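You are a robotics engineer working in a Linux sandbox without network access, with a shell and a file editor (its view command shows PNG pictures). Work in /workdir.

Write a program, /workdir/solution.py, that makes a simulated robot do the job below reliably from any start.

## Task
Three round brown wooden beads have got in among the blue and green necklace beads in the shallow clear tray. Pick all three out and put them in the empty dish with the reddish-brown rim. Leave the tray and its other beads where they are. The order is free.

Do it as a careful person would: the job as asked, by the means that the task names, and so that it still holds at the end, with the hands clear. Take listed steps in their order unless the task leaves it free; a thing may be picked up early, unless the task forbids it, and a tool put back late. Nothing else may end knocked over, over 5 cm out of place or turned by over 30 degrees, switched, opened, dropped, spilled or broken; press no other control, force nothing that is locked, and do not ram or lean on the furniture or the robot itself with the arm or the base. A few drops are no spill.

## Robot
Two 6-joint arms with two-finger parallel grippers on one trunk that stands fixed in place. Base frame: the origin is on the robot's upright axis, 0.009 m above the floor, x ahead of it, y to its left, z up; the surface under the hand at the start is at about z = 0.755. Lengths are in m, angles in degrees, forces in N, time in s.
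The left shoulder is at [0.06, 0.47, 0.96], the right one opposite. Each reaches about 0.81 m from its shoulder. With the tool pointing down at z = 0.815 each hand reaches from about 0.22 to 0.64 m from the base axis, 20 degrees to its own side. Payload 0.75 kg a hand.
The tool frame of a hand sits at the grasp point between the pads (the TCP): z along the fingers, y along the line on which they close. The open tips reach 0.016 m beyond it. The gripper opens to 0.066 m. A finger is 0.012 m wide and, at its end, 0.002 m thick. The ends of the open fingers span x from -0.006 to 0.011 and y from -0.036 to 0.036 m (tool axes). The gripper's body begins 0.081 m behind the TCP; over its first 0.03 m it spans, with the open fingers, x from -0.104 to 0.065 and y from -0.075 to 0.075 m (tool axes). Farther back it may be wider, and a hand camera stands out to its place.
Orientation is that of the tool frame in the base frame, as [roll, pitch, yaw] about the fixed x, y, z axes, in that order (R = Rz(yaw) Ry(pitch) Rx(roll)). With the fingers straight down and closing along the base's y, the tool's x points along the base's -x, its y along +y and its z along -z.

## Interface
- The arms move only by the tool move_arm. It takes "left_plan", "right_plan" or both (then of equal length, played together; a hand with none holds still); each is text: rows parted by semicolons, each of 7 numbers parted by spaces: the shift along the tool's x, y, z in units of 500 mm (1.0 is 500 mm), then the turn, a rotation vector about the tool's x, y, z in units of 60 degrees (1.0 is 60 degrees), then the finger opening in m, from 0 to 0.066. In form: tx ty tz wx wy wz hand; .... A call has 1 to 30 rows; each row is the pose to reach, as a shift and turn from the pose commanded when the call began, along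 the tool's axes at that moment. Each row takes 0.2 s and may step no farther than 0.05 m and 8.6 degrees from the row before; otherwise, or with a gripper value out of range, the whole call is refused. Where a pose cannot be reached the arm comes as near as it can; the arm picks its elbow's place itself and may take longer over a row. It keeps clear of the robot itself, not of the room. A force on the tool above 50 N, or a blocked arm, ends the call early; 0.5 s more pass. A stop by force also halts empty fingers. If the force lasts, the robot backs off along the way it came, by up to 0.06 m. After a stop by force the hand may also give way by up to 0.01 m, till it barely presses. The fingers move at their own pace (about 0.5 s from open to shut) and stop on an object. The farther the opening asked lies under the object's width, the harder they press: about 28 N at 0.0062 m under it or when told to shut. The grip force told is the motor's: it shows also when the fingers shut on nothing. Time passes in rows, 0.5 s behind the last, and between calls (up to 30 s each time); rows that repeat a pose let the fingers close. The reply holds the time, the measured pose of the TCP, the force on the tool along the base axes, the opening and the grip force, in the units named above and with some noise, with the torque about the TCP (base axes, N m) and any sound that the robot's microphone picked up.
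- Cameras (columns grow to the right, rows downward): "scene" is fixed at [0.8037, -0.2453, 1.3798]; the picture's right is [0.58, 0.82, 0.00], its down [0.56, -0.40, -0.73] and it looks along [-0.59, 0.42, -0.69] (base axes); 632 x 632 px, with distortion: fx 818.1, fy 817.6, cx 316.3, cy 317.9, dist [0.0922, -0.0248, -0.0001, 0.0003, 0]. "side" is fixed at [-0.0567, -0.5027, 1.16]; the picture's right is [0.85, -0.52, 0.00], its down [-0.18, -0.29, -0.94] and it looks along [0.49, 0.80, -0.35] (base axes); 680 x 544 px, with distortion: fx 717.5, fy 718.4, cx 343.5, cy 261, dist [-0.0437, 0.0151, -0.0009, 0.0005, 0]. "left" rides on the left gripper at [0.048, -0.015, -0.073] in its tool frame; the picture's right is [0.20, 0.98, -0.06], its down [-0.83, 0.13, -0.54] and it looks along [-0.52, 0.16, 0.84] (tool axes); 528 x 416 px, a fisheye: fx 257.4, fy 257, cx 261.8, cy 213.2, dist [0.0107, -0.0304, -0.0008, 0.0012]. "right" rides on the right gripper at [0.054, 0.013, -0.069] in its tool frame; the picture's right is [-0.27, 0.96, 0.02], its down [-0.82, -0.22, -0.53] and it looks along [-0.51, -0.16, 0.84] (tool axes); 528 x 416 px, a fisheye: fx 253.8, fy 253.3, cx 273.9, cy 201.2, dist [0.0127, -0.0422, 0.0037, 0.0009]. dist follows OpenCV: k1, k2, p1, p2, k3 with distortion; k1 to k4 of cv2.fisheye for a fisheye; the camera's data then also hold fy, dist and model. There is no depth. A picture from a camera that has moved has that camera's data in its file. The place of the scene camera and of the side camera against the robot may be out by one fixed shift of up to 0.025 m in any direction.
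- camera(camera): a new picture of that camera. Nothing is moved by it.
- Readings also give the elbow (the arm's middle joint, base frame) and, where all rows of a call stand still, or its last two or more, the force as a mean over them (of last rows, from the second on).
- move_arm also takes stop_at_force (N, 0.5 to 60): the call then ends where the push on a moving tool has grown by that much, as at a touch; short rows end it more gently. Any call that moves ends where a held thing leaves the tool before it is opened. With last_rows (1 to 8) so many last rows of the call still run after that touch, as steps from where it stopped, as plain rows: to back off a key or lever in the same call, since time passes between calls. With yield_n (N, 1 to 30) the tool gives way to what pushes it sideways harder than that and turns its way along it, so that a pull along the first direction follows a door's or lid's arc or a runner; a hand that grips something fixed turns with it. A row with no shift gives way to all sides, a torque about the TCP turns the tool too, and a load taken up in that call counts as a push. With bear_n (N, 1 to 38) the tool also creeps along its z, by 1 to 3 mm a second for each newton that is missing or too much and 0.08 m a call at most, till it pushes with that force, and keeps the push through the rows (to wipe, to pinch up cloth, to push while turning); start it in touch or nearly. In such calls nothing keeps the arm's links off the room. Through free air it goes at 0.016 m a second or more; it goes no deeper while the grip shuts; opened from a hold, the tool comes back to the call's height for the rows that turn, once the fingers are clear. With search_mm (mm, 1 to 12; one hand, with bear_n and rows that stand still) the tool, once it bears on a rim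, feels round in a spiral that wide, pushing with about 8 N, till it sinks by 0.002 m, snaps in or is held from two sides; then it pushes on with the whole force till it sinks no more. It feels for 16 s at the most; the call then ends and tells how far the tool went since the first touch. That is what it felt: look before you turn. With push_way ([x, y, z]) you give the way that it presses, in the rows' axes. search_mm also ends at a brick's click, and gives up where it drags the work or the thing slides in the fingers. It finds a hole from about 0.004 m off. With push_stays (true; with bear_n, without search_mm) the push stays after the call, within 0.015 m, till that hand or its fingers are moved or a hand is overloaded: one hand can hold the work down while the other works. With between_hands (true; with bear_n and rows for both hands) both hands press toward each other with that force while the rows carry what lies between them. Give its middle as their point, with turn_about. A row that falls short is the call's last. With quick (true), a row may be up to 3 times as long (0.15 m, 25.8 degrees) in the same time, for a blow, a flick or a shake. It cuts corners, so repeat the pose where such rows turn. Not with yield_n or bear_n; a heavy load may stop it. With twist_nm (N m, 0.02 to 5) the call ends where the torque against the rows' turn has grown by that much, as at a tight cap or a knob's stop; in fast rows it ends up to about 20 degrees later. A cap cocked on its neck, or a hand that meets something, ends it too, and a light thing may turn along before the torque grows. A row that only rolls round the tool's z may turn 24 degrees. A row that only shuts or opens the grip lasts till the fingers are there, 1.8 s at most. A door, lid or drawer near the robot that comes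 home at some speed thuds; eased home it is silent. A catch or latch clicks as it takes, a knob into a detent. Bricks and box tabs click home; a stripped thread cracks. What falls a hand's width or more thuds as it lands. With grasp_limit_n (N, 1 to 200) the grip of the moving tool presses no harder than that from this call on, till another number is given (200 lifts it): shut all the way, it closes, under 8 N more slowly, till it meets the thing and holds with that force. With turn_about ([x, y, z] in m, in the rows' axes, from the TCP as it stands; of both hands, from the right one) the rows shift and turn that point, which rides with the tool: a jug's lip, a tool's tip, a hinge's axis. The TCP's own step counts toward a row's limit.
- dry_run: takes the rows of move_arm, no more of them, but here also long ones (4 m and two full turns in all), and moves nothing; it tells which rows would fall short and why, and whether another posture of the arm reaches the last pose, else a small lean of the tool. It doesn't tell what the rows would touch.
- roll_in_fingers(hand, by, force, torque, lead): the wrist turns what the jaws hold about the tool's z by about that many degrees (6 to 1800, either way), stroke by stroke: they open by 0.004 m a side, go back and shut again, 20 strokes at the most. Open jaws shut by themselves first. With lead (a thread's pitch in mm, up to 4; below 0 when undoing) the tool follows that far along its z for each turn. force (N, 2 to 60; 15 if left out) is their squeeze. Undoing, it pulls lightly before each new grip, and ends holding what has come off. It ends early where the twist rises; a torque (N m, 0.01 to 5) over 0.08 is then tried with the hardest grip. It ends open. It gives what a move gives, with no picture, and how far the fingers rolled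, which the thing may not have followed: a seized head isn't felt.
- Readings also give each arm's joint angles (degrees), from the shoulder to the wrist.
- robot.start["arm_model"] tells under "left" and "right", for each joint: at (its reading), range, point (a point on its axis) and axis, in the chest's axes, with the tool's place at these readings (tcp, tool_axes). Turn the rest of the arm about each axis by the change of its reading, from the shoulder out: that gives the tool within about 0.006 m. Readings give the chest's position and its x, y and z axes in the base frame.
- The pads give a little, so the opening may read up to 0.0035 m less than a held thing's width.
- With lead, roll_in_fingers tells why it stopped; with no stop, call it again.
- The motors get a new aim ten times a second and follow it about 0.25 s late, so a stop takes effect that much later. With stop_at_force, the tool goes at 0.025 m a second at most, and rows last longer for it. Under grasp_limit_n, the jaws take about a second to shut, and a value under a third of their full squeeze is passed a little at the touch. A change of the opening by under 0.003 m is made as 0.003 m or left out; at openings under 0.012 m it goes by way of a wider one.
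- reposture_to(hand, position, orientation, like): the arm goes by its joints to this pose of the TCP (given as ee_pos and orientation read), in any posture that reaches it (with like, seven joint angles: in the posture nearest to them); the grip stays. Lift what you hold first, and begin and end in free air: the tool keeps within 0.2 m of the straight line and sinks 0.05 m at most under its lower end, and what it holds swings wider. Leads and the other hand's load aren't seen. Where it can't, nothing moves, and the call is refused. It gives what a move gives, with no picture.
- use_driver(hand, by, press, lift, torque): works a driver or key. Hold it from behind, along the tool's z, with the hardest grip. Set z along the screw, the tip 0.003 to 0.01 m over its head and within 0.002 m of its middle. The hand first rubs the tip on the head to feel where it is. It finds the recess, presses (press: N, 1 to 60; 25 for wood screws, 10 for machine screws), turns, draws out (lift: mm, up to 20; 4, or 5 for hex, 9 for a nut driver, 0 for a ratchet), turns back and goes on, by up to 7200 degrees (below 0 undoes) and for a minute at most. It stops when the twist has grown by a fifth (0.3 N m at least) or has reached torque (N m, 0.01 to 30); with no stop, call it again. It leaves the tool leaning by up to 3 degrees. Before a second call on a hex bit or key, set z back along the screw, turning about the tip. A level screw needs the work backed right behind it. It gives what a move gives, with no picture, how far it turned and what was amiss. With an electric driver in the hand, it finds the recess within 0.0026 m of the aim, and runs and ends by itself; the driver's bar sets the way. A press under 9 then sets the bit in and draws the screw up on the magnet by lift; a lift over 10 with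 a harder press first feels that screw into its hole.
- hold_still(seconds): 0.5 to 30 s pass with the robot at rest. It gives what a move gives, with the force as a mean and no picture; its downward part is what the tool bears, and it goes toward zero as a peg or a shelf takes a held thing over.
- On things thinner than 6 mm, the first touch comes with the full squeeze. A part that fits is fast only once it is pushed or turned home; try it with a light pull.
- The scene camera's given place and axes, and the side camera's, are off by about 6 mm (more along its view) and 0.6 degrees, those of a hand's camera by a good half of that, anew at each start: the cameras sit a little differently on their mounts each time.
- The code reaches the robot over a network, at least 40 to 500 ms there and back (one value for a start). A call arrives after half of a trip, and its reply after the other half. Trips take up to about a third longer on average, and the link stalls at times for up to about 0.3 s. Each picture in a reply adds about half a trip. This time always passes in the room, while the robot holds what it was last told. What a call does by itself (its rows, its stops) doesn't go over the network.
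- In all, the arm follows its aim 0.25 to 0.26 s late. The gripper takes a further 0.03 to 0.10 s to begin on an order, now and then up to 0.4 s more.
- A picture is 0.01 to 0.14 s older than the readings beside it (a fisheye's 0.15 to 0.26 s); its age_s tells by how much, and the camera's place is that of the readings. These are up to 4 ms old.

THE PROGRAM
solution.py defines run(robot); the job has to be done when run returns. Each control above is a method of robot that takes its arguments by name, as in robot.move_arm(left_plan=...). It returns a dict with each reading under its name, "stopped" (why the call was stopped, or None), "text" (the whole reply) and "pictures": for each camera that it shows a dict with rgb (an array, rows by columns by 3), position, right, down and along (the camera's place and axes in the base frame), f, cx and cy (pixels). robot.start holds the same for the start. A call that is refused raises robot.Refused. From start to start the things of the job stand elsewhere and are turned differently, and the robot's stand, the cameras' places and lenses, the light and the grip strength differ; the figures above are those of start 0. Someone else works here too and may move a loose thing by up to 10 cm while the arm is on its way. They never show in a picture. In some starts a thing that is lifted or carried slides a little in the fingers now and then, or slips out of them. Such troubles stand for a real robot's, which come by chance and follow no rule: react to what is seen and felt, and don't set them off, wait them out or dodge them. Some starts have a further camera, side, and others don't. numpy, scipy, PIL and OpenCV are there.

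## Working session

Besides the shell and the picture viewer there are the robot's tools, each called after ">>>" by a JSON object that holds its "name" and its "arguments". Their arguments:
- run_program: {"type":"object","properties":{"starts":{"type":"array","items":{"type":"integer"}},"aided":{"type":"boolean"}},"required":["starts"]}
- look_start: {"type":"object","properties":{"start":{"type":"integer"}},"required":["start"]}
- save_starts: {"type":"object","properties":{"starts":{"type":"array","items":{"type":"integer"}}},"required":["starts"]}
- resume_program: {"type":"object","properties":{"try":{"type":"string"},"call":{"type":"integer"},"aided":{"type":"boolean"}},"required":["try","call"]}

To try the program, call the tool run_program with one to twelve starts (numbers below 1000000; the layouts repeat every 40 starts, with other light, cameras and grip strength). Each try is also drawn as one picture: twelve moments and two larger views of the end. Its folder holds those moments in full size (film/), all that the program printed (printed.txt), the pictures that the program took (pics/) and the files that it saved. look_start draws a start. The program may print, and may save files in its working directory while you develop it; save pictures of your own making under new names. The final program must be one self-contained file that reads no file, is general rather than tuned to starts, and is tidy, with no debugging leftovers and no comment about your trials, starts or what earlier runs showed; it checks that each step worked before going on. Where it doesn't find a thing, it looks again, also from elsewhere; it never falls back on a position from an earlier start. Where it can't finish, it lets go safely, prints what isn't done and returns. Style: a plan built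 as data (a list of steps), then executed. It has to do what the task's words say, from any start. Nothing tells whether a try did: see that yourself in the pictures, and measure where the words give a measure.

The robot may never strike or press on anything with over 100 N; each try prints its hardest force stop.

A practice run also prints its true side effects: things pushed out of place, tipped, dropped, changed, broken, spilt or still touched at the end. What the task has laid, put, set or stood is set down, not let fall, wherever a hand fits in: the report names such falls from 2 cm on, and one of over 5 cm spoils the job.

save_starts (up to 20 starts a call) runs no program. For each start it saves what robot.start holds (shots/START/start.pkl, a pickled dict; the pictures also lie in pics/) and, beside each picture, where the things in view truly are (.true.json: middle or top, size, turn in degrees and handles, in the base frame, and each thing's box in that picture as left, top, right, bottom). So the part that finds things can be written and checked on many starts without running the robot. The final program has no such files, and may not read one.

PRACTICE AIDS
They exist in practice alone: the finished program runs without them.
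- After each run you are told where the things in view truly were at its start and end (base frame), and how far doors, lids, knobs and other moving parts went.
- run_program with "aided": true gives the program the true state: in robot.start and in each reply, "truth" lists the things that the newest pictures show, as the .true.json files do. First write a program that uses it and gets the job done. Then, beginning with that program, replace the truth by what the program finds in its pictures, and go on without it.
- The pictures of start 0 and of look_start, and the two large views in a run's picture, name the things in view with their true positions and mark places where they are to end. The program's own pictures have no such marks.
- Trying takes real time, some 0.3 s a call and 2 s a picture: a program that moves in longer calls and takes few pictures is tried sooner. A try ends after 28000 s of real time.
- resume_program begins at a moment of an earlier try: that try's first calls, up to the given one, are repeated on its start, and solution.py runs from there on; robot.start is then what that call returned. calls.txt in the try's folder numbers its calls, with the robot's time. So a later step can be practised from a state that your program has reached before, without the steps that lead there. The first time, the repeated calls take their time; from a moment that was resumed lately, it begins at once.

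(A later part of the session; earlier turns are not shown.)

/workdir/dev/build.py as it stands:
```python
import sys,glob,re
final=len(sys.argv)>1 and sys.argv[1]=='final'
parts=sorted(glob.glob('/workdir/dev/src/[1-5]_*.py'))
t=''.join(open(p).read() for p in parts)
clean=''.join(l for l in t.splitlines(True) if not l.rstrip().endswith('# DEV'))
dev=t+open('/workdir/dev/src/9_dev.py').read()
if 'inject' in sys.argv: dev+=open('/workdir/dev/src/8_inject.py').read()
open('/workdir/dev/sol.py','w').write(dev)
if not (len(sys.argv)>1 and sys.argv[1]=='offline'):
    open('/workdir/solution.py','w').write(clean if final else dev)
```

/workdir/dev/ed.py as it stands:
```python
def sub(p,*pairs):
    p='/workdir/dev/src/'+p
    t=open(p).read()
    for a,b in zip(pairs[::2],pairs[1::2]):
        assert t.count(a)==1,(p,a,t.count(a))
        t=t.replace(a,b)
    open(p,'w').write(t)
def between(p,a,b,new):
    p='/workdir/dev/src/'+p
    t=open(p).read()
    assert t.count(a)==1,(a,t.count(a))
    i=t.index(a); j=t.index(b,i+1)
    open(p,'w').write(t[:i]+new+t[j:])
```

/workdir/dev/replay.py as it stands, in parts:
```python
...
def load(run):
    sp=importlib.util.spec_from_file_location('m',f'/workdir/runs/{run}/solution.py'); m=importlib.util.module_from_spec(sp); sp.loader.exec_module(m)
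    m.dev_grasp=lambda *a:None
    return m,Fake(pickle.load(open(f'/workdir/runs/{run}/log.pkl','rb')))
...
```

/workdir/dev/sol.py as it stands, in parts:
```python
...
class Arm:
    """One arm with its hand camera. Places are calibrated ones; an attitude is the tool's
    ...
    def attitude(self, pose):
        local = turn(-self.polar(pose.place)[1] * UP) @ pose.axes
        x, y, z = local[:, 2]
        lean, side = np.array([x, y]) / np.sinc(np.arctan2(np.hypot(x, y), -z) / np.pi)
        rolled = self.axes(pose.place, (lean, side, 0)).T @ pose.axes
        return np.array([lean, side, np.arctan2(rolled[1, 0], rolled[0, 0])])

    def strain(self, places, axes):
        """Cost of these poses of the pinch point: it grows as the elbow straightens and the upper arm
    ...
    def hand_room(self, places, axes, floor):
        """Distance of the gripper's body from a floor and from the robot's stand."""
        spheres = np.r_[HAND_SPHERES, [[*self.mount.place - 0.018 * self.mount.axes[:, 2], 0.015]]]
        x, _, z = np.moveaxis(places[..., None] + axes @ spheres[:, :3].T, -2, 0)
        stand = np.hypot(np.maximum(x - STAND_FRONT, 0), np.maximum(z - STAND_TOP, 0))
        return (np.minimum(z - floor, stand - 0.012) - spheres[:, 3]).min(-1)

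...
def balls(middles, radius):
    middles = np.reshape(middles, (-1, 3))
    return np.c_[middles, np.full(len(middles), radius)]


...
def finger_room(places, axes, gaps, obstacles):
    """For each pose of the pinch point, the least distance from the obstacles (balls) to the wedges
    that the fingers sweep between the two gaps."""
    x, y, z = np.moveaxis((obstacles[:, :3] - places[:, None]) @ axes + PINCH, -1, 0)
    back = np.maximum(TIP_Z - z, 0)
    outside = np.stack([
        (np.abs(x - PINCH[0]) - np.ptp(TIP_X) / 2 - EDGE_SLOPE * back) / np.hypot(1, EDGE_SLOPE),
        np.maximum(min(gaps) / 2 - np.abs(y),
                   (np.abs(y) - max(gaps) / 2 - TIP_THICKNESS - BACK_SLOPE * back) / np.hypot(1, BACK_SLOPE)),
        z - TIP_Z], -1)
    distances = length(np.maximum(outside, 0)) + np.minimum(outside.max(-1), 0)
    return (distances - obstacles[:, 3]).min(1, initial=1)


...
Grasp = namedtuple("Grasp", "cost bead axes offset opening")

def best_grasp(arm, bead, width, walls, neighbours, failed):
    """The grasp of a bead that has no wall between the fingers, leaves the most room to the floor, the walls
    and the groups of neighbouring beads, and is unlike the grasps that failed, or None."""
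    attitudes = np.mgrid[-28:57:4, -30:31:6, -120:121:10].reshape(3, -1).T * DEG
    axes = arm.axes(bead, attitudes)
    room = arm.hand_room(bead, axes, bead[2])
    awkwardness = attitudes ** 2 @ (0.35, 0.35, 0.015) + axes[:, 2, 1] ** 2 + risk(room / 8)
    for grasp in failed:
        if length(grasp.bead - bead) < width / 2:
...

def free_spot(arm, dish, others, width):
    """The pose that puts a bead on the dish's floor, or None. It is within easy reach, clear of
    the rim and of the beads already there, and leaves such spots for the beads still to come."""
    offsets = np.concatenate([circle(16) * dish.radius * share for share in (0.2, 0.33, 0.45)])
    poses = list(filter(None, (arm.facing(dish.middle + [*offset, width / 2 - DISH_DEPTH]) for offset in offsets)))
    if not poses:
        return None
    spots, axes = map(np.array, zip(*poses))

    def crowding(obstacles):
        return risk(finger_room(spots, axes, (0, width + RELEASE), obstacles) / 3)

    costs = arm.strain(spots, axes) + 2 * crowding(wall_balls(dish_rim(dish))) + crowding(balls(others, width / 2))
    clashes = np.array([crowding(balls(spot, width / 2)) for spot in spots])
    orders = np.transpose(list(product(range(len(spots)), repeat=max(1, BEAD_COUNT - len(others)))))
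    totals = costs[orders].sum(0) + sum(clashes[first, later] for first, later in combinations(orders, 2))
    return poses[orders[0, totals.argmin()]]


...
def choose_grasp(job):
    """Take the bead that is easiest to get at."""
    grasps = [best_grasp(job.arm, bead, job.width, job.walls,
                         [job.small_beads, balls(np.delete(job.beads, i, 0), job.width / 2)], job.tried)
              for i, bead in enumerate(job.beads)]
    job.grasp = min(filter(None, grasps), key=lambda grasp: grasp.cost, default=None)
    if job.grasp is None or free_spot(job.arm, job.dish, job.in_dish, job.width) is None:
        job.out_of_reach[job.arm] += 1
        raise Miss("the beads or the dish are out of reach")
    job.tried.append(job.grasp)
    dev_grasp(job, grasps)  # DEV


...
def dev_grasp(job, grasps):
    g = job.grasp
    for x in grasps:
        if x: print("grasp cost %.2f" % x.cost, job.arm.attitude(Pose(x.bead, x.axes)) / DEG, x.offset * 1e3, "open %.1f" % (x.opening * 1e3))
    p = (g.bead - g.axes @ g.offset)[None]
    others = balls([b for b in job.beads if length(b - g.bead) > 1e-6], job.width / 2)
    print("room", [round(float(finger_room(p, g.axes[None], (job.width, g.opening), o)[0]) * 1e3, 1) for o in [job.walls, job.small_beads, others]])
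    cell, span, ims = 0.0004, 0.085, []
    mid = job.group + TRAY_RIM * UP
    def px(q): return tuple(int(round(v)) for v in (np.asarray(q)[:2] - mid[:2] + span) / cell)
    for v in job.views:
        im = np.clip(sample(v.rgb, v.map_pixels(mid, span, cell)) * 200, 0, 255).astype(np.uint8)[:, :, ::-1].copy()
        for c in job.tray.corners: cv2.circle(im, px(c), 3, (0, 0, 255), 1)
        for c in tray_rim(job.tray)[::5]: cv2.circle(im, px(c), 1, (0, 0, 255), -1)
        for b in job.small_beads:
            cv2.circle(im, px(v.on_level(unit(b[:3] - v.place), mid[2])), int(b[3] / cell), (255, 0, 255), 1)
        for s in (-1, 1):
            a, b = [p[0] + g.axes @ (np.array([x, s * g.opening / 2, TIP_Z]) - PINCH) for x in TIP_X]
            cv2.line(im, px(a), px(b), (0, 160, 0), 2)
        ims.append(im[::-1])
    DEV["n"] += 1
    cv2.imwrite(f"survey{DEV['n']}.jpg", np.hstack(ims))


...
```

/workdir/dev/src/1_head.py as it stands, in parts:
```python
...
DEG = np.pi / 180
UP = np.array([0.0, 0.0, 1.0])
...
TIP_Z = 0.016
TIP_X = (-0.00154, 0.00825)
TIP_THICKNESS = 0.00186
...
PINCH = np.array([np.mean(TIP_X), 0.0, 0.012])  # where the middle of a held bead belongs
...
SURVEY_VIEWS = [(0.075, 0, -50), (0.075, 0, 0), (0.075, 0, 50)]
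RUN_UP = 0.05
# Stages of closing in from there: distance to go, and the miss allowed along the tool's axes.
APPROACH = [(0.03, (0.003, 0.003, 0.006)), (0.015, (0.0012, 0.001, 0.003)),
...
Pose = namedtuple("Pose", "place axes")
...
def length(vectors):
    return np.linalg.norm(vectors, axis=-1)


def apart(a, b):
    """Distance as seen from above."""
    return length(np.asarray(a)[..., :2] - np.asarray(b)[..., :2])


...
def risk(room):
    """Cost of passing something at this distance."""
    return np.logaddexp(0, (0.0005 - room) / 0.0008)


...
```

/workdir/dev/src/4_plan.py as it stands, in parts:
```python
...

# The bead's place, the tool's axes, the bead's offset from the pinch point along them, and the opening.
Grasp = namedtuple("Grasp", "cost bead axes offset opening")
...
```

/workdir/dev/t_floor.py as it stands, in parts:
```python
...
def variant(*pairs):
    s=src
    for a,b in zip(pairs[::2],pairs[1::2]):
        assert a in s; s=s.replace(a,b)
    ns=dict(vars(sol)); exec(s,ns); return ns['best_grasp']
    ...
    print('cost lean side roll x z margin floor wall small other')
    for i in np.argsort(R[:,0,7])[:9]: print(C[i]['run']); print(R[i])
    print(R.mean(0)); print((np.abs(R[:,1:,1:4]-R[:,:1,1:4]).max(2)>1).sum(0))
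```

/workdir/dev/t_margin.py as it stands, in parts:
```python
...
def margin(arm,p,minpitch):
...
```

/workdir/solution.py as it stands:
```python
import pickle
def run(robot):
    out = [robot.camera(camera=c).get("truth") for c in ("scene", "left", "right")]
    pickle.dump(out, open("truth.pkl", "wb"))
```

>>> {"name": "resume_program", "arguments": {"try": "033_start700032", "call": 72, "aided": true}}

```text
start 700032: the program ran to its end; ended at 131 s after 3 calls; force stops 0; side effects: none; picture: runs/034_start700032/film.png
truly, at the start (base frame, m): wooden bead middle [0.688, 0.213, 0.783], turned 179.0 degrees; sorting dish top [0.524, -0.128, 0.777], turned 166.0 degrees; wooden bead middle [0.708, 0.174, 0.783], turned -178.0 degrees; wooden bead middle [0.671, 0.157, 0.783], turned -73.0 degrees; bead tray middle [0.698, 0.189, 0.781], turned -164.0 degrees; sorting dish middle [0.524, -0.128, 0.786], turned 166.0 degrees; large pearl bead middle [0.583, 0.274, 0.783], turned -8.0 degrees; large pearl bead middle [0.593, 0.282, 0.783], turned 66.0 degrees; large pearl bead middle [0.59, 0.294, 0.783], turned -45.0 degrees; large pearl bead middle [0.605, 0.265, 0.783], turned 140.0 degrees; pearl dish middle [0.598, 0.283, 0.786], turned -119.0 degrees; large pearl bead middle [0.604, 0.278, 0.783], turned 177.0 degrees; large pearl bead middle [0.602, 0.29, 0.783], turned -146.0 degrees; large pearl bead middle [0.599, 0.302, 0.783], turned -8.0 degrees; large pearl bead middle [0.616, 0.273, 0.783], turned -82.0 degrees; large pearl bead middle [0.614, 0.286, 0.783], turned -45.0 degrees
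truly, at the end (base frame, m): wooden bead middle [0.688, 0.213, 0.784], turned 179.0 degrees; sorting dish top [0.526, -0.124, 0.777], turned 166.0 degrees; wooden bead middle [0.489, -0.114, 0.786], turned -139.0 degrees; wooden bead middle [0.671, 0.157, 0.783], turned -73.0 degrees; bead tray middle [0.698, 0.189, 0.781], turned -164.0 degrees; speckled bead middle [0.653, 0.201, 0.779], turned 127.0 degrees; speckled bead middle [0.664, 0.207, 0.779], turned 97.0 degrees; pearl bead middle [0.655, 0.21, 0.778], turned -173.0 degrees; crystal bead middle [0.663, 0.188, 0.778], turned -168.0 degrees; crystal bead middle [0.636, 0.185, 0.777], turned -89.0 degrees; small crystal bead middle [0.669, 0.182, 0.777], turned -134.0 degrees; small crystal bead middle [0.678, 0.2, 0.777], turned -175.0 degrees; small crystal bead middle [0.685, 0.189, 0.777], turned -160.0 degrees; small crystal bead middle [0.689, 0.196, 0.777], turned -175.0 degrees; small crystal bead middle [0.699, 0.194, 0.777], turned -179.0 degrees; small crystal bead middle [0.705, 0.19, 0.777], turned -134.0 degrees
```

>>> {"name": "resume_program", "arguments": {"try": "033_start700032", "call": 116, "aided": true}}

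```text
start 700032: the program ran to its end; ended at 202 s after 3 calls; force stops 0; side effects: bead sea was pushed out of place; picture: runs/035_start700032/film.png
truly, at the start (base frame, m): wooden bead middle [0.688, 0.213, 0.783], turned 179.0 degrees; sorting dish top [0.524, -0.128, 0.777], turned 166.0 degrees; wooden bead middle [0.708, 0.174, 0.783], turned -178.0 degrees; wooden bead middle [0.671, 0.157, 0.783], turned -73.0 degrees; bead tray middle [0.698, 0.189, 0.781], turned -164.0 degrees; sorting dish middle [0.524, -0.128, 0.786], turned 166.0 degrees; large pearl bead middle [0.583, 0.274, 0.783], turned -8.0 degrees; large pearl bead middle [0.593, 0.282, 0.783], turned 66.0 degrees; large pearl bead middle [0.59, 0.294, 0.783], turned -45.0 degrees; large pearl bead middle [0.605, 0.265, 0.783], turned 140.0 degrees; pearl dish middle [0.598, 0.283, 0.786], turned -119.0 degrees; large pearl bead middle [0.604, 0.278, 0.783], turned 177.0 degrees; large pearl bead middle [0.602, 0.29, 0.783], turned -146.0 degrees; large pearl bead middle [0.599, 0.302, 0.783], turned -8.0 degrees; large pearl bead middle [0.616, 0.273, 0.783], turned -82.0 degrees; large pearl bead middle [0.614, 0.286, 0.783], turned -45.0 degrees
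truly, at the end (base frame, m): wooden bead middle [0.522, -0.105, 0.786], turned 179.0 degrees; sorting dish top [0.531, -0.12, 0.777], turned 168.0 degrees; wooden bead middle [0.511, -0.088, 0.786], turned 65.0 degrees; wooden bead middle [0.671, 0.157, 0.783], turned -73.0 degrees; bead tray middle [0.698, 0.189, 0.781], turned -164.0 degrees; crystal bead middle [0.636, 0.185, 0.777], turned -89.0 degrees; speckled bead middle [0.653, 0.201, 0.779], turned 127.0 degrees; crystal bead middle [0.663, 0.188, 0.778], turned -168.0 degrees; small crystal bead middle [0.669, 0.182, 0.777], turned -134.0 degrees; speckled bead middle [0.664, 0.207, 0.779], turned 97.0 degrees; pearl bead middle [0.655, 0.21, 0.778], turned -173.0 degrees; small crystal bead middle [0.673, 0.191, 0.777], turned 98.0 degrees; small crystal bead middle [0.685, 0.189, 0.777], turned -160.0 degrees; small crystal bead middle [0.689, 0.196, 0.777], turned -175.0 degrees; small crystal bead middle [0.699, 0.194, 0.777], turned -179.0 degrees; small crystal bead middle [0.705, 0.19, 0.777], turned -134.0 degrees
```

```bash
cd /workdir/dev && python build.py && python - <<'E'
import re
t=open('t_floor.py').read()
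t=re.sub(r'T=\(.*\nV=.*\n','''W=lambda w:("for group in neighbours:\\n            costs += risk(","for w, group in zip((%s, 1), neighbours):\\n            costs += w * risk("%w)
S=("(-0.002, 0, 0.002), (0, 0.0015)","(-0.002, 0, 0.002), (-0.001, 0, 0.0015)","- 70 * deeper","- 70 * deeper + 0.7 * (deeper < 0)")
V=[sol.best_grasp,variant(*W(2)),variant(*W(3.5)),variant(*W(3),*S)]
''',t)
t=t.replace('np.argsort(R[:,0,7])[:9]','np.argsort(R[:,0,9])[:12]').replace("print(R.mean(0));","print(R.mean(0)); print('small<1',(R[:,:,9]<1).sum(0),'wall<0.5',(R[:,:,8]<.5).sum(0));")
open('t_small.py','w').write(t)
E
OMP_NUM_THREADS=1 OPENBLAS_NUM_THREADS=1 timeout 570 python t_small.py; python - <<'E'
import json,glob,collections,numpy as np
S=collections.defaultdict(list)
for f in glob.glob('/workdir/shots/*/pics/*.true.json'):
    j=json.load(open(f)); j=j if isinstance(j,list) else next(v for v in j.values() if isinstance(v,list))
    for t in j:
        n=t.get('name') or t.get('label')
        if n and 'bead' in n and t.get('size'): S[n].append(t['size'])
for n,s in S.items(): print(n,np.round(np.median(s,0)*1e3,1))
E
```

```text
wooden bead [17. 17. 17.]
bead tray [95. 71. 15.]
small crystal bead [6. 6. 5.]
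pearl bead [8. 8. 8.]
crystal bead [8. 8. 7.]
faceted bead [11. 11.  9.]
oval bead [11. 11. 13.]
large pearl bead [11. 11. 11.]
speckled bead [9. 9. 9.]
bead box [92. 68. 28.]
bead scale [ 96.  130.5  22. ]  File "/workdir/dev/t_small.py", line 10
    W=lambda w:("for group in neighbours:
                ^
SyntaxError: unterminated string literal (detected at line 10)
```

```bash
cd /workdir/dev && python - <<'E'
t=open('t_floor.py').read()
i=t.index('T=('); j=t.index('def one')
t=t[:i]+'''W=lambda w:("for group in neighbours:","for w, group in zip((%s, 1), neighbours):"%w,"costs += risk(finger","costs += w * risk(finger")
S=("(-0.002, 0, 0.002), (0, 0.0015)","(-0.002, 0, 0.002), (-0.001, 0, 0.0015)","- 70 * deeper","- 70 * deeper + 0.7 * (deeper < 0)")
V=[sol.best_grasp,variant(*W(2)),variant(*W(3.5)),variant(*W(3),*S)]
'''+t[j:]
t=t.replace('np.argsort(R[:,0,7])[:9]','np.argsort(R[:,0,9])[:12]').replace("print(R.mean(0));","print(R.mean(0)); print('small<1',(R[:,:,9]<1).sum(0),'wall<0.5',(R[:,:,8]<.5).sum(0));").replace('%6.1f','%.1f')
open('t_small.py','w').write(t)
E
OMP_NUM_THREADS=1 OPENBLAS_NUM_THREADS=1 timeout 570 python t_small.py
```

```text
cost lean side roll x z margin floor wall small other
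026_start700004
[[9.3 36.0 0.0 80.0 2.1 1.2 1.7 -0.0 3.4 -2.5 9.0]
 [14.1 36.0 18.0 -90.0 0.7 1.8 1.7 -0.0 2.6 -1.7 9.0]
 [15.2 40.0 18.0 -30.0 0.0 0.0 1.7 2.6 -4.3 1.9 9.0]
 [14.8 40.0 24.0 -40.0 2.0 1.0 1.7 4.2 -3.8 1.9 9.0]]
026_start700004
[[7.2 36.0 -12.0 70.0 2.3 0.7 1.7 0.0 1.6 -1.5 9.0]
 [10.4 36.0 18.0 -90.0 2.5 1.4 1.7 0.0 2.4 -0.3 9.0]
 [10.9 36.0 18.0 -40.0 0.0 0.0 1.7 1.7 -3.2 2.4 9.0]
 [10.2 36.0 18.0 -40.0 -2.0 1.0 1.7 1.2 -2.0 0.8 9.0]]
032_start540004
[[6.0 32.0 12.0 -90.0 2.2 0.9 1.7 0.0 2.1 -0.9 9.0]
 [8.3 32.0 12.0 -80.0 0.4 1.1 1.7 -0.0 1.0 -0.1 9.0]
 [11.1 32.0 12.0 -80.0 0.4 1.1 1.7 -0.0 1.0 -0.1 9.0]
 [8.7 32.0 12.0 -80.0 0.1 1.4 1.7 -0.0 1.2 -0.3 9.0]]
029_start700032
[[3.7 24.0 -0.0 40.0 2.0 0.0 1.7 1.4 1.1 -0.8 9.0]
 [5.5 24.0 -0.0 40.0 2.0 0.0 1.7 1.4 1.1 -0.8 9.0]
 [7.0 24.0 -18.0 50.0 2.0 0.0 4.0 2.7 -1.3 0.8 9.0]
 [5.8 24.0 -18.0 50.0 2.0 1.0 4.0 3.5 -1.0 1.8 9.0]]
026_start700032
[[4.4 24.0 -6.0 40.0 2.0 0.0 1.7 2.3 0.3 -0.8 9.0]
 [6.2 24.0 -6.0 40.0 2.0 0.0 1.7 2.3 0.3 -0.8 9.0]
 [7.4 24.0 -12.0 40.0 2.0 0.0 1.7 3.2 -0.9 0.4 9.0]
 [5.6 24.0 -12.0 40.0 2.0 1.0 1.7 4.1 -0.6 1.4 9.0]]
026_start700032
[[3.5 24.0 0.0 40.0 2.0 0.0 1.7 1.4 1.2 -0.6 9.0]
 [5.1 24.0 0.0 40.0 2.0 0.0 1.7 1.4 1.2 -0.6 9.0]
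 [7.4 24.0 -18.0 50.0 2.0 0.0 1.7 3.0 -1.4 0.9 9.0]
 [6.0 24.0 -6.0 40.0 2.0 1.0 1.7 3.1 0.4 0.1 9.0]]
026_start47
[[3.0 32.0 12.0 -30.0 2.0 0.0 2.8 3.1 0.7 -0.1 2.9]
 [3.5 32.0 -12.0 10.0 2.0 0.0 1.7 3.1 1.1 1.5 -0.2]
 [3.9 32.0 -12.0 10.0 2.0 0.0 1.7 3.1 1.1 1.5 -0.2]
 [3.4 32.0 -12.0 10.0 2.0 1.0 2.8 3.8 1.1 2.5 0.1]]
026_start68012
[[1.9 16.0 -12.0 50.0 0.0 0.0 4.0 1.9 1.5 -0.1 9.0]
 [2.3 16.0 12.0 60.0 -2.0 0.0 1.7 0.4 1.5 1.7 9.0]
 [2.6 16.0 12.0 60.0 -2.0 0.0 1.7 0.4 1.5 1.7 9.0]
 [2.2 16.0 12.0 60.0 -2.0 1.0 2.8 1.0 1.8 2.7 9.0]]
026_start333333
[[1.8 8.0 6.0 -30.0 -2.0 0.0 4.0 3.1 2.1 0.0 9.0]
 [2.0 16.0 6.0 -30.0 0.0 0.0 4.0 2.6 1.1 1.5 9.0]
 [2.3 12.0 6.0 -30.0 0.0 0.0 4.0 3.3 0.7 1.9 9.0]
 [2.2 12.0 6.0 -30.0 0.0 0.0 4.0 3.3 0.7 1.9 9.0]]
029_start810047
[[2.4 32.0 12.0 -30.0 2.0 0.0 2.8 3.2 0.8 0.5 3.1]
 [3.1 32.0 12.0 -30.0 2.0 0.0 2.8 3.2 0.8 0.5 3.1]
 [3.7 32.0 -18.0 20.0 2.0 0.0 2.8 3.1 0.0 2.5 0.7]
 [3.4 32.0 -12.0 10.0 2.0 1.0 4.0 3.7 1.5 2.3 -0.3]]
026_start68012
[[1.4 16.0 -12.0 50.0 0.0 0.0 4.0 1.8 1.6 0.6 9.0]
 [2.0 16.0 -12.0 50.0 0.0 0.0 4.0 1.8 1.6 0.6 9.0]
 [2.6 16.0 12.0 60.0 -2.0 0.0 1.7 0.4 1.4 1.9 9.0]
 [2.2 16.0 12.0 60.0 -2.0 1.0 2.8 1.0 1.7 2.8 9.0]]
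026_start104
[[1.3 12.0 -18.0 60.0 0.0 0.0 2.8 2.7 1.6 0.8 7.0]
 [1.6 12.0 -12.0 60.0 0.0 0.0 1.7 2.4 1.2 2.0 7.4]
 [1.8 12.0 -12.0 60.0 0.0 0.0 1.7 2.4 1.2 2.0 7.4]
 [1.7 12.0 -12.0 60.0 0.0 0.0 1.7 2.4 1.2 2.0 7.4]]
[[1.5 13.8 -2.1 3.5 0.6 -0.0 3.1 2.4 2.4 2.7 7.3]
 [1.7 13.5 -2.0 3.9 0.6 0.0 2.9 2.3 2.4 3.0 7.2]
 [2.0 13.5 -2.4 9.1 0.6 -0.0 2.8 2.3 2.2 3.3 7.1]
 [1.8 13.4 -2.2 8.8 0.6 0.1 2.9 2.4 2.3 3.3 7.1]]
small<1 [13  8  4  3] wall<0.5 [ 9  9 14 12]
[35 54 54]
```

```bash
cd /workdir/dev && cp sol.py sol_033.py && cp -r src src_033 && python - <<'E'
from ed import *
sub('4_plan.py',
'''    that the fingers sweep between the two gaps."""
''','''    that the fingers sweep between a narrow and a wide gap."""
    narrow, wide = (np.reshape(gap, (-1, 1)) for gap in gaps)
''','min(gaps) / 2','narrow / 2','max(gaps) / 2','wide / 2')
between('4_plan.py','def best_grasp(','def free_spot(','''def best_grasp(arm, bead, width, walls, small_beads, others, failed):
    """The grasp of a bead that has no wall between the fingers and is unlike the grasps that failed, or None.
    It leaves the most room to all around, above all to the small beads, which spin away at a touch."""
    walls, small_beads, others = (group[apart(group, bead) < 0.04] for group in (walls, small_beads, others))
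    failed = [grasp for grasp in failed if length(grasp.bead - bead) < width / 2]

    def rate(choices):
        """The grasps for rows of attitude, the bead's offsets across and along the fingers, and the margin."""
        attitudes, (across, along, margin) = choices[:, :3], choices[:, 3:].T
        axes, opening = arm.axes(bead, attitudes), width + 2 * margin
        offset, up = np.c_[across, 0 * across, along], UP @ axes
        floor_room = (width / 2 + ((TIP_Z - PINCH[2]) * UP - offset)[:, None] @ up[..., None]).ravel()
        floor_room -= np.abs(up[:, 0]) * np.ptp(TIP_X) / 2 + np.abs(up[:, 1]) * (opening / 2 + TIP_THICKNESS)
        places = bead - np.einsum("nij,nj->ni", axes, offset)
        room = arm.hand_room(bead, axes, bead[2])
        costs = np.maximum(arm.strain(places, axes), arm.strain(places - RUN_UP * axes[..., 2], axes))
        costs += attitudes ** 2 @ (0.35, 0.35, 0.015) + up[:, 1] ** 2 + np.where(room > 0, risk(room / 8), np.inf)
        costs += (across / 0.0055) ** 2 + 0.2 * np.exp(along / 0.0007) + 2 * risk(margin) + risk(floor_room)
        for weight, narrow, obstacles in ((2, 0, walls), (3, width, small_beads), (1, width, others)):
            costs += weight * risk(finger_room(places, axes, (narrow, opening), obstacles))
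        for grasp in failed:
            costs += 0.2 + 0.5 * np.exp(-4 * ((axes - grasp.axes) ** 2).sum((1, 2)))
        return Grasp(costs, np.tile(bead, (len(axes), 1)), axes, offset + np.minimum(floor_room, 0)[:, None] * up, opening)

    low, high = np.transpose(GRASP_RANGES)
    random = np.random.default_rng(0)
    choices = random.uniform(low, high, (40000, 6))
    for spread in np.geomspace(0.1, 0.01, 8):
        best = choices[np.argsort(rate(choices).cost)[:200]]
        variants = random.normal(np.tile(best, (15, 1)), spread * (high - low))
        choices = np.r_[best, np.clip(variants, low, high)]
    grasp = Grasp(*min(zip(*rate(choices)), key=lambda grasp: grasp[0]))
    return grasp if grasp.cost < np.inf else None


''')
sub('1_head.py','RUN_UP = 0.05\n','''# Grasps: the attitude, the bead's offsets across and along the fingers, and the margin beside it.
GRASP_RANGES = [*np.radians([(-28, 56), (-30, 30), (-120, 120)]), (-0.0035, 0.0035), (-0.0015, 0.001), (0.0016, 0.004)]
RUN_UP = 0.05
''')
sub('5_job.py','''job.walls,
                         [job.small_beads, balls(np.delete(job.beads, i, 0), job.width / 2)], job.tried)''','''job.walls, job.small_beads,
                         balls(np.delete(job.beads, i, 0), job.width / 2), job.tried)''')
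E
python build.py offline; cat > t_fine.py <<'E'
import pickle,types,time,sol,sol_033
from sol import *
from multiprocessing import Pool
def one(c):
    a=Arm(types.SimpleNamespace(start=c['start']),c['hand']); a.errors=c['errors']; a.mount=Pose(*c['mount']); out=[]
    for k in (0,1):
        t=time.process_time()
        g=sol.best_grasp(a,c['bead'],c['width'],c['walls'],*c['nb'],[]) if k else sol_033.best_grasp(a,c['bead'],c['width'],c['walls'],c['nb'],[])
        t=time.process_time()-t
        h=g.opening/2+TIP_THICKNESS
        tips=np.array(list(product(TIP_X,(-h,h),[TIP_Z])))-PINCH; p=(g.bead-g.axes@g.offset)[None]
        fl=-(g.axes@g.offset)[2]+(g.axes[2]@tips.T).min()+c['width']/2
        out.append(np.r_[g.cost,a.attitude(Pose(g.bead,g.axes))/DEG,g.offset[[0,2]]*1e3,(g.opening-c['width'])*500,fl*1e3,[min(9,finger_room(p,g.axes[None],(c['width'],g.opening),o)[0]*1e3) for o in [c['walls'],*c['nb']]],t])
    return out
if __name__=='__main__':
    C=pickle.load(open('grasp_cases.pkl','rb'))
    with Pool(2) as p: R=np.array(p.map(one,C))
    np.set_printoptions(formatter={'float':lambda v:'%.1f'%v})
    print('cost lean side roll x z margin floor wall small other cpu')
    for i in np.argsort(np.minimum(R[:,:,9],R[:,:,8]).min(1))[:12]: print(C[i]['run'][4:],R[i,0,7:11],'->',R[i,1])
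    print(R.mean(0)); print('small<1',(R[:,:,9]<1).sum(0),'wall<0.5',(R[:,:,8]<.5).sum(0),'floor<.5',(R[:,:,7]<.5).sum(0),'cpu max',R[:,:,11].max(0))
E
OMP_NUM_THREADS=1 OPENBLAS_NUM_THREADS=1 timeout 570 python t_fine.py
```

```text
cost lean side roll x z margin floor wall small other cpu
start700032 [0.0 -2.1 3.7 9.0] -> [7.2 42.9 -29.6 -1.6 3.3 1.0 2.0 0.4 -2.9 -0.0 9.0 1.3]
start700004 [-0.0 3.4 -2.5 9.0] -> [11.3 32.9 -6.6 -114.5 -3.5 1.0 1.6 0.9 0.8 -1.4 9.0 0.6]
start700004 [0.0 1.6 -1.5 9.0] -> [7.6 32.5 7.9 -93.3 2.3 1.1 1.7 0.0 1.4 0.0 9.0 0.6]
start540004 [0.0 2.1 -0.9 9.0] -> [7.1 31.5 14.7 -86.2 2.1 1.0 1.6 0.0 1.7 -0.0 9.0 0.7]
start700032 [0.0 -0.9 6.6 9.0] -> [5.2 39.3 -27.1 12.1 2.9 1.0 2.4 2.2 0.0 3.0 9.0 1.0]
start700032 [1.4 1.1 -0.8 9.0] -> [2.9 23.3 -18.0 48.2 3.5 0.8 3.6 4.5 1.2 1.7 9.0 0.8]
start700032 [2.3 0.3 -0.8 9.0] -> [3.0 22.5 -13.6 43.8 3.5 0.8 2.3 4.6 1.4 1.6 9.0 0.8]
start700032 [0.1 -0.7 4.1 9.0] -> [3.8 29.5 -26.6 3.8 3.5 1.0 1.6 1.2 0.9 2.4 9.0 1.0]
start700032 [1.4 1.2 -0.6 9.0] -> [3.0 23.6 -17.7 47.5 3.5 0.8 3.3 4.5 1.2 1.5 9.0 0.9]
start47 [2.1 -0.3 9.0 9.0] -> [1.5 27.2 2.1 -15.0 3.5 -0.2 3.4 3.6 1.5 9.0 9.0 1.1]
start47 [2.1 -0.3 9.0 9.0] -> [1.7 25.9 0.9 -14.3 3.5 0.4 3.6 4.0 1.4 9.0 9.0 1.4]
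start47 [2.2 -0.2 9.0 6.8] -> [1.6 24.9 -0.0 -13.6 3.5 -0.2 2.9 3.6 1.6 9.0 5.3 1.3]
[[1.5 13.8 -2.1 3.5 0.6 -0.0 3.1 2.4 2.4 2.7 7.3 0.4]
 [1.5 13.1 -3.1 6.1 0.8 0.0 3.1 2.6 2.6 3.3 7.1 1.0]]
small<1 [13  4] wall<0.5 [9 2] floor<.5 [7 3] cpu max [1.0 2.0]
```

```bash
cd /workdir/dev && python - <<'E'
from ed import *
between('4_plan.py',"# The bead's place, the tool's axes",'def free_spot(','''def cheapest(costs_of, ranges):
    """The row of values within their ranges that costs least, by a random search that narrows down."""
    low, high = np.transpose(ranges)
    random = np.random.default_rng(0)
    rows = random.uniform(low, high, (24000, len(low)))
    for spread in np.geomspace(0.1, 0.007, 9):
        costs = np.concatenate([costs_of(part) for part in np.array_split(rows, len(rows) // 400)])
        best = rows[np.argsort(costs)[:200]]
        rows = np.r_[best, np.clip(random.normal(np.tile(best, (12, 1)), spread * (high - low)), low, high)]
    return rows[0]


# The bead's place, the tool's axes, the bead's offset from the pinch point along them, and the opening.
Grasp = namedtuple("Grasp", "cost bead axes offset opening")


def best_grasp(arm, bead, width, walls, small_beads, others, failed):
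    """The grasp of a bead that has no wall between the fingers and is unlike the grasps that failed, or None.
    It leaves the most room to everything around, above all to the small beads, which spin away at a touch."""
    walls, small_beads, others = (group[apart(group, bead) < 0.065] for group in (walls, small_beads, others))
    failed = [grasp for grasp in failed if length(grasp.bead - bead) < width / 2]

    def geometry(rows):
        across, along, margin = rows[:, 3:].T
        axes, offset, opening = arm.axes(bead, rows[:, :3]), np.c_[across, 0 * across, along], width + 2 * margin
        up = UP @ axes
        tips_middle = width / 2 + (([0, 0, TIP_Z - PINCH[2]] - offset) * up).sum(1)
        tips_slant = np.abs(up[:, 0]) * np.ptp(TIP_X) / 2 + np.abs(up[:, 1]) * (opening / 2 + TIP_THICKNESS)
        return axes, offset, opening, tips_middle - tips_slant

    def costs_of(rows):
        attitudes, (across, along, margin) = rows[:, :3], rows[:, 3:].T
        axes, offset, opening, floor_room = geometry(rows)
        places, room = bead - np.einsum("nij,nj->ni", axes, offset), arm.hand_room(bead, axes, bead[2])
        costs = np.maximum(*(arm.strain(places - back * axes[..., 2], axes) for back in (-0.002, RUN_UP)))
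        costs += attitudes ** 2 @ (0.35, 0.35, 0.015) + axes[:, 2, 1] ** 2 + np.where(room > 0, risk(room / 8), np.inf)
        costs += (across / 0.0055) ** 2 + 0.2 * np.exp(along / 0.0007) + 2 * risk(margin) + risk(floor_room)
        for weight, narrow, obstacles in ((2, 0, walls), (3, width, small_beads), (1, width, others)):
            costs += weight * risk(finger_room(places, axes, (narrow, opening), obstacles))
        for grasp in failed:
            costs += 0.2 + 0.5 * np.exp(-4 * ((axes - grasp.axes) ** 2).sum((1, 2)))
        return costs

    best = cheapest(costs_of, GRASP_RANGES)[None]
    cost, axes, offset, opening, floor_room = (values[0] for values in (costs_of(best), *geometry(best)))
    off_the_floor = min(floor_room, 0) * UP @ axes
    return Grasp(cost, bead, axes, offset + off_the_floor, opening) if cost < np.inf else None


''')
sub('1_head.py','(-0.0035, 0.0035), (-0.0015, 0.001)','(-0.003, 0.003), (-0.0015, 0.0009)')
E
python build.py; OMP_NUM_THREADS=1 OPENBLAS_NUM_THREADS=1 timeout 570 python t_fine.py
```

```text
cost lean side roll x z margin floor wall small other cpu
start700004 [-0.0 3.4 -2.5 9.0] -> [13.0 33.9 -7.8 62.1 2.9 0.9 1.6 0.8 -0.3 -1.5 9.0 1.1]
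start700032 [0.0 -2.1 3.7 9.0] -> [8.0 42.3 -27.3 0.9 3.0 0.9 1.6 1.0 -1.1 2.4 9.0 1.1]
start700004 [0.0 1.6 -1.5 9.0] -> [8.4 33.1 7.9 -95.3 2.9 1.1 1.6 0.0 1.4 -0.0 9.0 1.1]
start540004 [0.0 2.1 -0.9 9.0] -> [7.6 32.2 15.2 -84.3 1.9 1.0 1.6 0.0 1.4 0.0 9.0 1.3]
start700032 [0.0 -0.9 6.6 9.0] -> [5.3 36.6 -22.2 15.1 1.2 0.6 1.8 2.1 -0.5 5.5 9.0 1.0]
start700032 [1.4 1.1 -0.8 9.0] -> [3.2 23.6 -16.0 47.3 3.0 0.9 3.8 4.0 1.0 1.3 9.0 1.4]
start700032 [2.3 0.3 -0.8 9.0] -> [3.4 22.6 -13.9 43.9 3.0 0.8 2.0 4.4 0.8 1.6 9.0 1.3]
start700032 [0.1 -0.7 4.1 9.0] -> [4.4 31.9 -4.9 -38.1 2.6 0.9 1.6 0.9 -0.0 4.3 9.0 1.1]
start700032 [1.4 1.2 -0.6 9.0] -> [3.4 23.6 -16.4 47.1 3.0 0.9 2.1 4.3 0.9 1.5 9.0 1.4]
start47 [2.1 -0.3 9.0 9.0] -> [1.7 27.0 0.1 -13.8 3.0 0.1 3.0 3.3 1.2 9.0 9.0 1.5]
start47 [2.1 -0.3 9.0 9.0] -> [2.0 25.7 0.2 -13.9 3.0 0.1 3.6 3.4 0.9 9.0 9.0 1.5]
start47 [2.2 -0.2 9.0 6.8] -> [1.8 24.7 -0.6 -13.4 3.0 -0.0 3.2 3.4 1.2 9.0 5.2 1.0]
[[1.5 13.8 -2.1 3.5 0.6 -0.0 3.1 2.4 2.4 2.7 7.3 0.4]
 [1.6 13.2 -2.1 5.6 0.7 0.1 3.1 2.6 2.6 3.4 7.2 1.6]]
small<1 [13  3] wall<0.5 [9 4] floor<.5 [7 2] cpu max [1.0 2.2]
```

>>> {"name": "run_program", "arguments": {"starts": [700032,700004,540004,47,68012,810009]}}

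```text
start 700032: the program ran to its end; ended at 280 s after 159 calls; force stops 0; side effects: none; picture: runs/036_start700032/film.png
truly, at the start (base frame, m): wooden bead middle [0.688, 0.213, 0.783], turned 179.0 degrees; sorting dish top [0.524, -0.128, 0.777], turned 166.0 degrees; wooden bead middle [0.708, 0.174, 0.783], turned -178.0 degrees; wooden bead middle [0.671, 0.157, 0.783], turned -73.0 degrees; bead tray middle [0.698, 0.189, 0.781], turned -164.0 degrees; sorting dish middle [0.524, -0.128, 0.786], turned 166.0 degrees; large pearl bead middle [0.583, 0.274, 0.783], turned -8.0 degrees; large pearl bead middle [0.593, 0.282, 0.783], turned 66.0 degrees; large pearl bead middle [0.59, 0.294, 0.783], turned -45.0 degrees; large pearl bead middle [0.605, 0.265, 0.783], turned 140.0 degrees; pearl dish middle [0.598, 0.283, 0.786], turned -119.0 degrees; large pearl bead middle [0.604, 0.278, 0.783], turned 177.0 degrees; large pearl bead middle [0.602, 0.29, 0.783], turned -146.0 degrees; large pearl bead middle [0.599, 0.302, 0.783], turned -8.0 degrees; large pearl bead middle [0.616, 0.273, 0.783], turned -82.0 degrees; large pearl bead middle [0.614, 0.286, 0.783], turned -45.0 degrees
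truly, at the end (base frame, m): wooden bead middle [0.521, -0.081, 0.787], turned -126.0 degrees; sorting dish top [0.525, -0.119, 0.777], turned 164.0 degrees; wooden bead middle [0.503, -0.088, 0.786], turned 53.0 degrees; wooden bead middle [0.497, -0.122, 0.786], turned -69.0 degrees; bead tray middle [0.698, 0.189, 0.781], turned -164.0 degrees; power key of the scale middle [0.517, 0.515, 0.793], slid to -0.0 (shut 0.0, open 0.002); tare key of the scale middle [0.538, 0.444, 0.793], slid to -0.0 (shut 0.0, open 0.002); bead scale middle [0.574, 0.493, 0.785], turned -74.0 degrees
truly, parts that move: power key of the scale slides from 0 (shut) to 2 (open) mm: -0 at the start, -0 to -0 on the way, -0 at the end; tare key of the scale slides from 0 (shut) to 2 (open) mm: -0 at the start, -0 to -0 on the way, -0 at the end
Done: all three wooden beads lie in the dish.
SUMMARY calls 160 time 280.1 cpu 19 []

start 700004: the program ran to its end; ended at 276 s after 163 calls; force stops 0; side effects: none; picture: runs/036_start700004/film.png
truly, at the start (base frame, m): wooden bead middle [0.667, 0.123, 0.796], turned 11.0 degrees; sorting dish top [0.458, -0.067, 0.789], turned 42.0 degrees; wooden bead middle [0.651, 0.081, 0.796], turned 130.0 degrees; wooden bead middle [0.632, 0.097, 0.796], turned 130.0 degrees; bead tray middle [0.656, 0.099, 0.793], turned 147.0 degrees; sorting dish middle [0.458, -0.067, 0.798], turned 42.0 degrees; large pearl bead middle [0.564, 0.26, 0.795], turned 0.0 degrees; large pearl bead middle [0.572, 0.269, 0.795], turned 74.0 degrees; large pearl bead middle [0.568, 0.282, 0.795], turned -37.0 degrees; pearl dish middle [0.578, 0.272, 0.798], turned -111.0 degrees; large pearl bead middle [0.588, 0.255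, 0.795], turned 148.0 degrees; large pearl bead middle [0.585, 0.267, 0.795], turned -175.0 degrees; large pearl bead middle [0.581, 0.28, 0.795], turned -138.0 degrees; large pearl bead middle [0.576, 0.292, 0.795], turned 0.0 degrees; large pearl bead middle [0.598, 0.265, 0.795], turned -74.0 degrees; large pearl bead middle [0.593, 0.277, 0.795], turned -37.0 degrees
truly, at the end (base frame, m): wooden bead middle [0.448, -0.067, 0.798], turned 75.0 degrees; sorting dish top [0.46, -0.069, 0.789], turned 42.0 degrees; wooden bead middle [0.483, -0.066, 0.798], turned 145.0 degrees; wooden bead middle [0.458, -0.096, 0.798], turned 141.0 degrees; bead tray middle [0.656, 0.099, 0.793], turned 146.0 degrees; power key of the scale middle [0.564, 0.52, 0.805], slid to -0.0 (shut 0.0, open 0.002); tare key of the scale middle [0.62, 0.467, 0.805], slid to -0.0 (shut 0.0, open 0.002)
truly, parts that move: power key of the scale slides from 0 (shut) to 2 (open) mm: -0 at the start, -0 to -0 on the way, -0 at the end; tare key of the scale slides from 0 (shut) to 2 (open) mm: -0 at the start, -0 to -0 on the way, -0 at the end
Done: all three wooden beads lie in the dish.
SUMMARY calls 164 time 276.1 cpu 20 []

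start 540004: the program ran to its end; ended at 358 s after 160 calls; force stops 0; side effects: none; picture: runs/036_start540004/film.png
truly, at the start (base frame, m): wooden bead middle [0.667, 0.123, 0.796], turned 11.0 degrees; sorting dish top [0.458, -0.067, 0.789], turned 42.0 degrees; wooden bead middle [0.651, 0.081, 0.796], turned 130.0 degrees; wooden bead middle [0.632, 0.097, 0.796], turned 130.0 degrees; bead tray middle [0.656, 0.099, 0.793], turned 147.0 degrees; sorting dish middle [0.458, -0.067, 0.798], turned 42.0 degrees; large pearl bead middle [0.564, 0.26, 0.795], turned 0.0 degrees; large pearl bead middle [0.572, 0.269, 0.795], turned 74.0 degrees; large pearl bead middle [0.568, 0.282, 0.795], turned -37.0 degrees; pearl dish middle [0.578, 0.272, 0.798], turned -111.0 degrees; large pearl bead middle [0.588, 0.255, 0.795], turned 148.0 degrees; large pearl bead middle [0.585, 0.267, 0.795], turned -175.0 degrees; large pearl bead middle [0.581, 0.28, 0.795], turned -138.0 degrees; large pearl bead middle [0.576, 0.292, 0.795], turned 0.0 degrees; large pearl bead middle [0.598, 0.265, 0.795], turned -74.0 degrees; large pearl bead middle [0.593, 0.277, 0.795], turned -37.0 degrees
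truly, at the end (base frame, m): wooden bead middle [0.448, -0.057, 0.798], turned -95.0 degrees; sorting dish top [0.461, -0.071, 0.789], turned 42.0 degrees; wooden bead middle [0.476, -0.067, 0.798], turned 146.0 degrees; wooden bead middle [0.458, -0.1, 0.798], turned 143.0 degrees; bead tray middle [0.657, 0.098, 0.793], turned 146.0 degrees; arm of the pliers middle [0.638, -0.487, 0.79], turned to 0.0 degrees (shut 0.0, open 30.0); large pearl bead middle [0.568, 0.282, 0.795], turned -37.0 degrees
truly, parts that move: tare key of the scale slides from 0 (shut) to 2 (open) mm: -0 at the start, -0 to -0 on the way, -0 at the end; arm of the pliers turns from 0 (shut) to 30 (open) degrees: 0 at the start, 0 to 0 on the way, 0 at the end
Done: all three wooden beads lie in the dish.
SUMMARY calls 161 time 357.5 cpu 20 []

start 47: the program ran to its end; ended at 297 s after 162 calls; force stops 0; side effects: none; picture: runs/036_start47/film.png
truly, at the start (base frame, m): wooden bead middle [0.772, 0.266, 0.809], turned 93.0 degrees; sorting dish top [0.482, 0.067, 0.803], turned -92.0 degrees; wooden bead middle [0.729, 0.255, 0.809], turned -165.0 degrees; wooden bead middle [0.717, 0.286, 0.809], turned 109.0 degrees; bead tray middle [0.746, 0.262, 0.807], turned 93.0 degrees; sorting dish middle [0.482, 0.067, 0.812], turned -92.0 degrees; tare key of the scale middle [0.509, 0.574, 0.819], slid to -0.0 (shut 0.0, open 0.002); large pearl bead middle [0.641, 0.455, 0.809], turned 24.0 degrees; large pearl bead middle [0.636, 0.476, 0.809], turned -13.0 degrees; large pearl bead middle [0.645, 0.467, 0.809], turned 98.0 degrees; large pearl bead middle [0.64, 0.489, 0.809], turned 24.0 degrees; pearl dish middle [0.649, 0.471, 0.812],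 turned -87.0 degrees; large pearl bead middle [0.648, 0.48, 0.809], turned -114.0 degrees; large pearl bead middle [0.657, 0.47, 0.809], turned -151.0 degrees; large pearl bead middle [0.665, 0.46, 0.809], turned 172.0 degrees; large pearl bead middle [0.652, 0.492, 0.809], turned -50.0 degrees
truly, at the end (base frame, m): wooden bead middle [0.459, 0.066, 0.812], turned 40.0 degrees; sorting dish top [0.482, 0.067, 0.803], turned -92.0 degrees; wooden bead middle [0.486, 0.089, 0.812], turned 174.0 degrees; wooden bead middle [0.495, 0.052, 0.812], turned 66.0 degrees; bead tray middle [0.746, 0.261, 0.807], turned 93.0 degrees; tare key of the scale middle [0.509, 0.574, 0.819], slid to -0.0 (shut 0.0, open 0.002); power key of the scale middle [0.501, 0.649, 0.819], slid to -0.0 (shut 0.0, open 0.002); bead scale middle [0.554, 0.616, 0.811], turned -84.0 degrees
truly, parts that move: tare key of the scale slides from 0 (shut) to 2 (open) mm: -0 at the start, -0 to -0 on the way, -0 at the end; power key of the scale slides from 0 (shut) to 2 (open) mm: -0 at the start, -0 to -0 on the way, -0 at the end
Done: all three wooden beads lie in the dish.
SUMMARY calls 163 time 296.5 cpu 20 []

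start 68012: the program ran to its end; ended at 283 s after 162 calls; force stops 0; side effects: none; picture: runs/036_start68012/film.png
truly, at the start (base frame, m): wooden bead middle [0.406, 0.036, 0.739], turned 128.0 degrees; sorting dish top [0.314, -0.133, 0.733], turned 81.0 degrees; wooden bead middle [0.406, 0.084, 0.739], turned -21.0 degrees; wooden bead middle [0.428, 0.068, 0.739], turned -31.0 degrees; bead tray middle [0.408, 0.06, 0.737], turned -14.0 degrees; large pearl bead middle [0.386, 0.232, 0.739], turned 51.0 degrees; large pearl bead middle [0.385, 0.243, 0.739], turned 125.0 degrees; large pearl bead middle [0.374, 0.247, 0.739], turned 14.0 degrees; large pearl bead middle [0.403, 0.246, 0.739], turned -161.0 degrees; large pearl bead middle [0.393, 0.251, 0.739], turned -124.0 degrees; pearl dish middle [0.386, 0.248, 0.742], turned -60.0 degrees; large pearl bead middle [0.382, 0.254, 0.739], turned -87.0 degrees; large pearl bead middle [0.372, 0.258, 0.739], turned 51.0 degrees; large pearl bead middle [0.402, 0.258, 0.739], turned -23.0 degrees; large pearl bead middle [0.391, 0.262, 0.739], turned 14.0 degrees; large pearl bead middle [0.38, 0.266, 0.739], turned -23.0 degrees
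truly, at the end (base frame, m): wooden bead middle [0.336, -0.148, 0.742], turned 168.0 degrees; sorting dish top [0.316, -0.136, 0.733], turned 81.0 degrees; wooden bead middle [0.305, -0.125, 0.741], turned 23.0 degrees; wooden bead middle [0.307, -0.162, 0.742], turned -15.0 degrees; bead tray middle [0.409, 0.059, 0.737], turned -15.0 degrees; power key of the scale middle [0.375, 0.444, 0.747], slid to -0.0 (shut 0.0, open 0.001); lid middle [0.512, 0.659, 0.903], turned -108.0 degrees; tare key of the scale middle [0.38, 0.376, 0.747], slid to -0.0 (shut 0.0, open 0.001); bead scale middle [0.421, 0.413, 0.74], turned -86.0 degrees; bottle of distilled water middle [0.512, 0.659, 0.818], turned -108.0 degrees; large pearl bead middle [0.389, 0.273, 0.739], turned 88.0 degrees; start key of the ultrasonic cleaner middle [0.608, 0.543, 0.831], slid to -0.0 (shut 0.0, open 0.001); large pearl bead middle [0.38, 0.266, 0.739], turned -23.0 degrees; large pearl bead middle [0.372, 0.258, 0.739], turned 51.0 degrees; large pearl bead middle [0.4, 0.269, 0.739], turned 162.0 degrees; large pearl bead middle [0.391, 0.262, 0.739], turned 14.0 degrees
truly, parts that move: power key of the scale slides from 0 (shut) to 1 (open) mm: -0 at the start, -0 to -0 on the way, -0 at the end; tare key of the scale slides from 0 (shut) to 1 (open) mm: -0 at the start, -0 to -0 on the way, -0 at the end; start key of the ultrasonic cleaner slides from 0 (shut) to 1 (open) mm: -0 at the start, -0 to -0 on the way, -0 at the end
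Done: all three wooden beads lie in the dish.
SUMMARY calls 163 time 283.2 cpu 20 []

start 810009: the program ran to its end; ended at 339 s after 170 calls; force stops 0; side effects: none; picture: runs/036_start810009/film.png
truly, at the start (base frame, m): wooden bead middle [0.715, 0.141, 0.88], turned -2.0 degrees; sorting dish top [0.426, -0.044, 0.873], turned 155.0 degrees; wooden bead middle [0.695, 0.182, 0.88], turned 24.0 degrees; wooden bead middle [0.72, 0.195, 0.88], turned -159.0 degrees; bead tray middle [0.704, 0.166, 0.877], turned 15.0 degrees; sorting dish middle [0.426, -0.044, 0.883], turned 155.0 degrees; pearl bead middle [0.579, -0.21, 0.875], turned -41.0 degrees; crystal bead middle [0.589, -0.19, 0.875], turned -51.0 degrees; speckled bead middle [0.587, -0.202, 0.876], turned 60.0 degrees; pearl bead middle [0.582, -0.218, 0.875], turned -115.0 degrees; pearl bead middle [0.588, -0.212, 0.875], turned 97.0 degrees; pearl bead middle [0.595, -0.197, 0.875], turned -152.0 degrees; faceted bead middle [0.582, -0.232, 0.876], turned -14.0 degrees; pearl bead middle [0.596, -0.205, 0.875], turned 134.0 degrees; faceted bead middle [0.602, -0.189, 0.876], turned -14.0 degrees; oval bead middle [0.592, -0.224, 0.878], turned -51.0 degrees
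truly, at the end (base frame, m): wooden bead middle [0.402, -0.027, 0.883], turned 13.0 degrees; sorting dish top [0.426, -0.045, 0.873], turned 155.0 degrees; wooden bead middle [0.421, -0.066, 0.884], turned 13.0 degrees; wooden bead middle [0.447, -0.042, 0.884], turned -156.0 degrees; bead tray middle [0.704, 0.166, 0.877], turned 15.0 degrees; tare key of the scale middle [0.568, 0.513, 0.889], slid to -0.0 (shut 0.0, open 0.002); power key of the scale middle [0.616, 0.573, 0.889], slid to -0.0 (shut 0.0, open 0.002)
truly, parts that move: tare key of the scale slides from 0 (shut) to 2 (open) mm: -0 at the start, -0 to -0 on the way, -0 at the end; power key of the scale slides from 0 (shut) to 2 (open) mm: -0 at the start, -0 to -0 on the way, -0 at the end
Done: all three wooden beads lie in the dish.
SUMMARY calls 171 time 338.6 cpu 20 []
```

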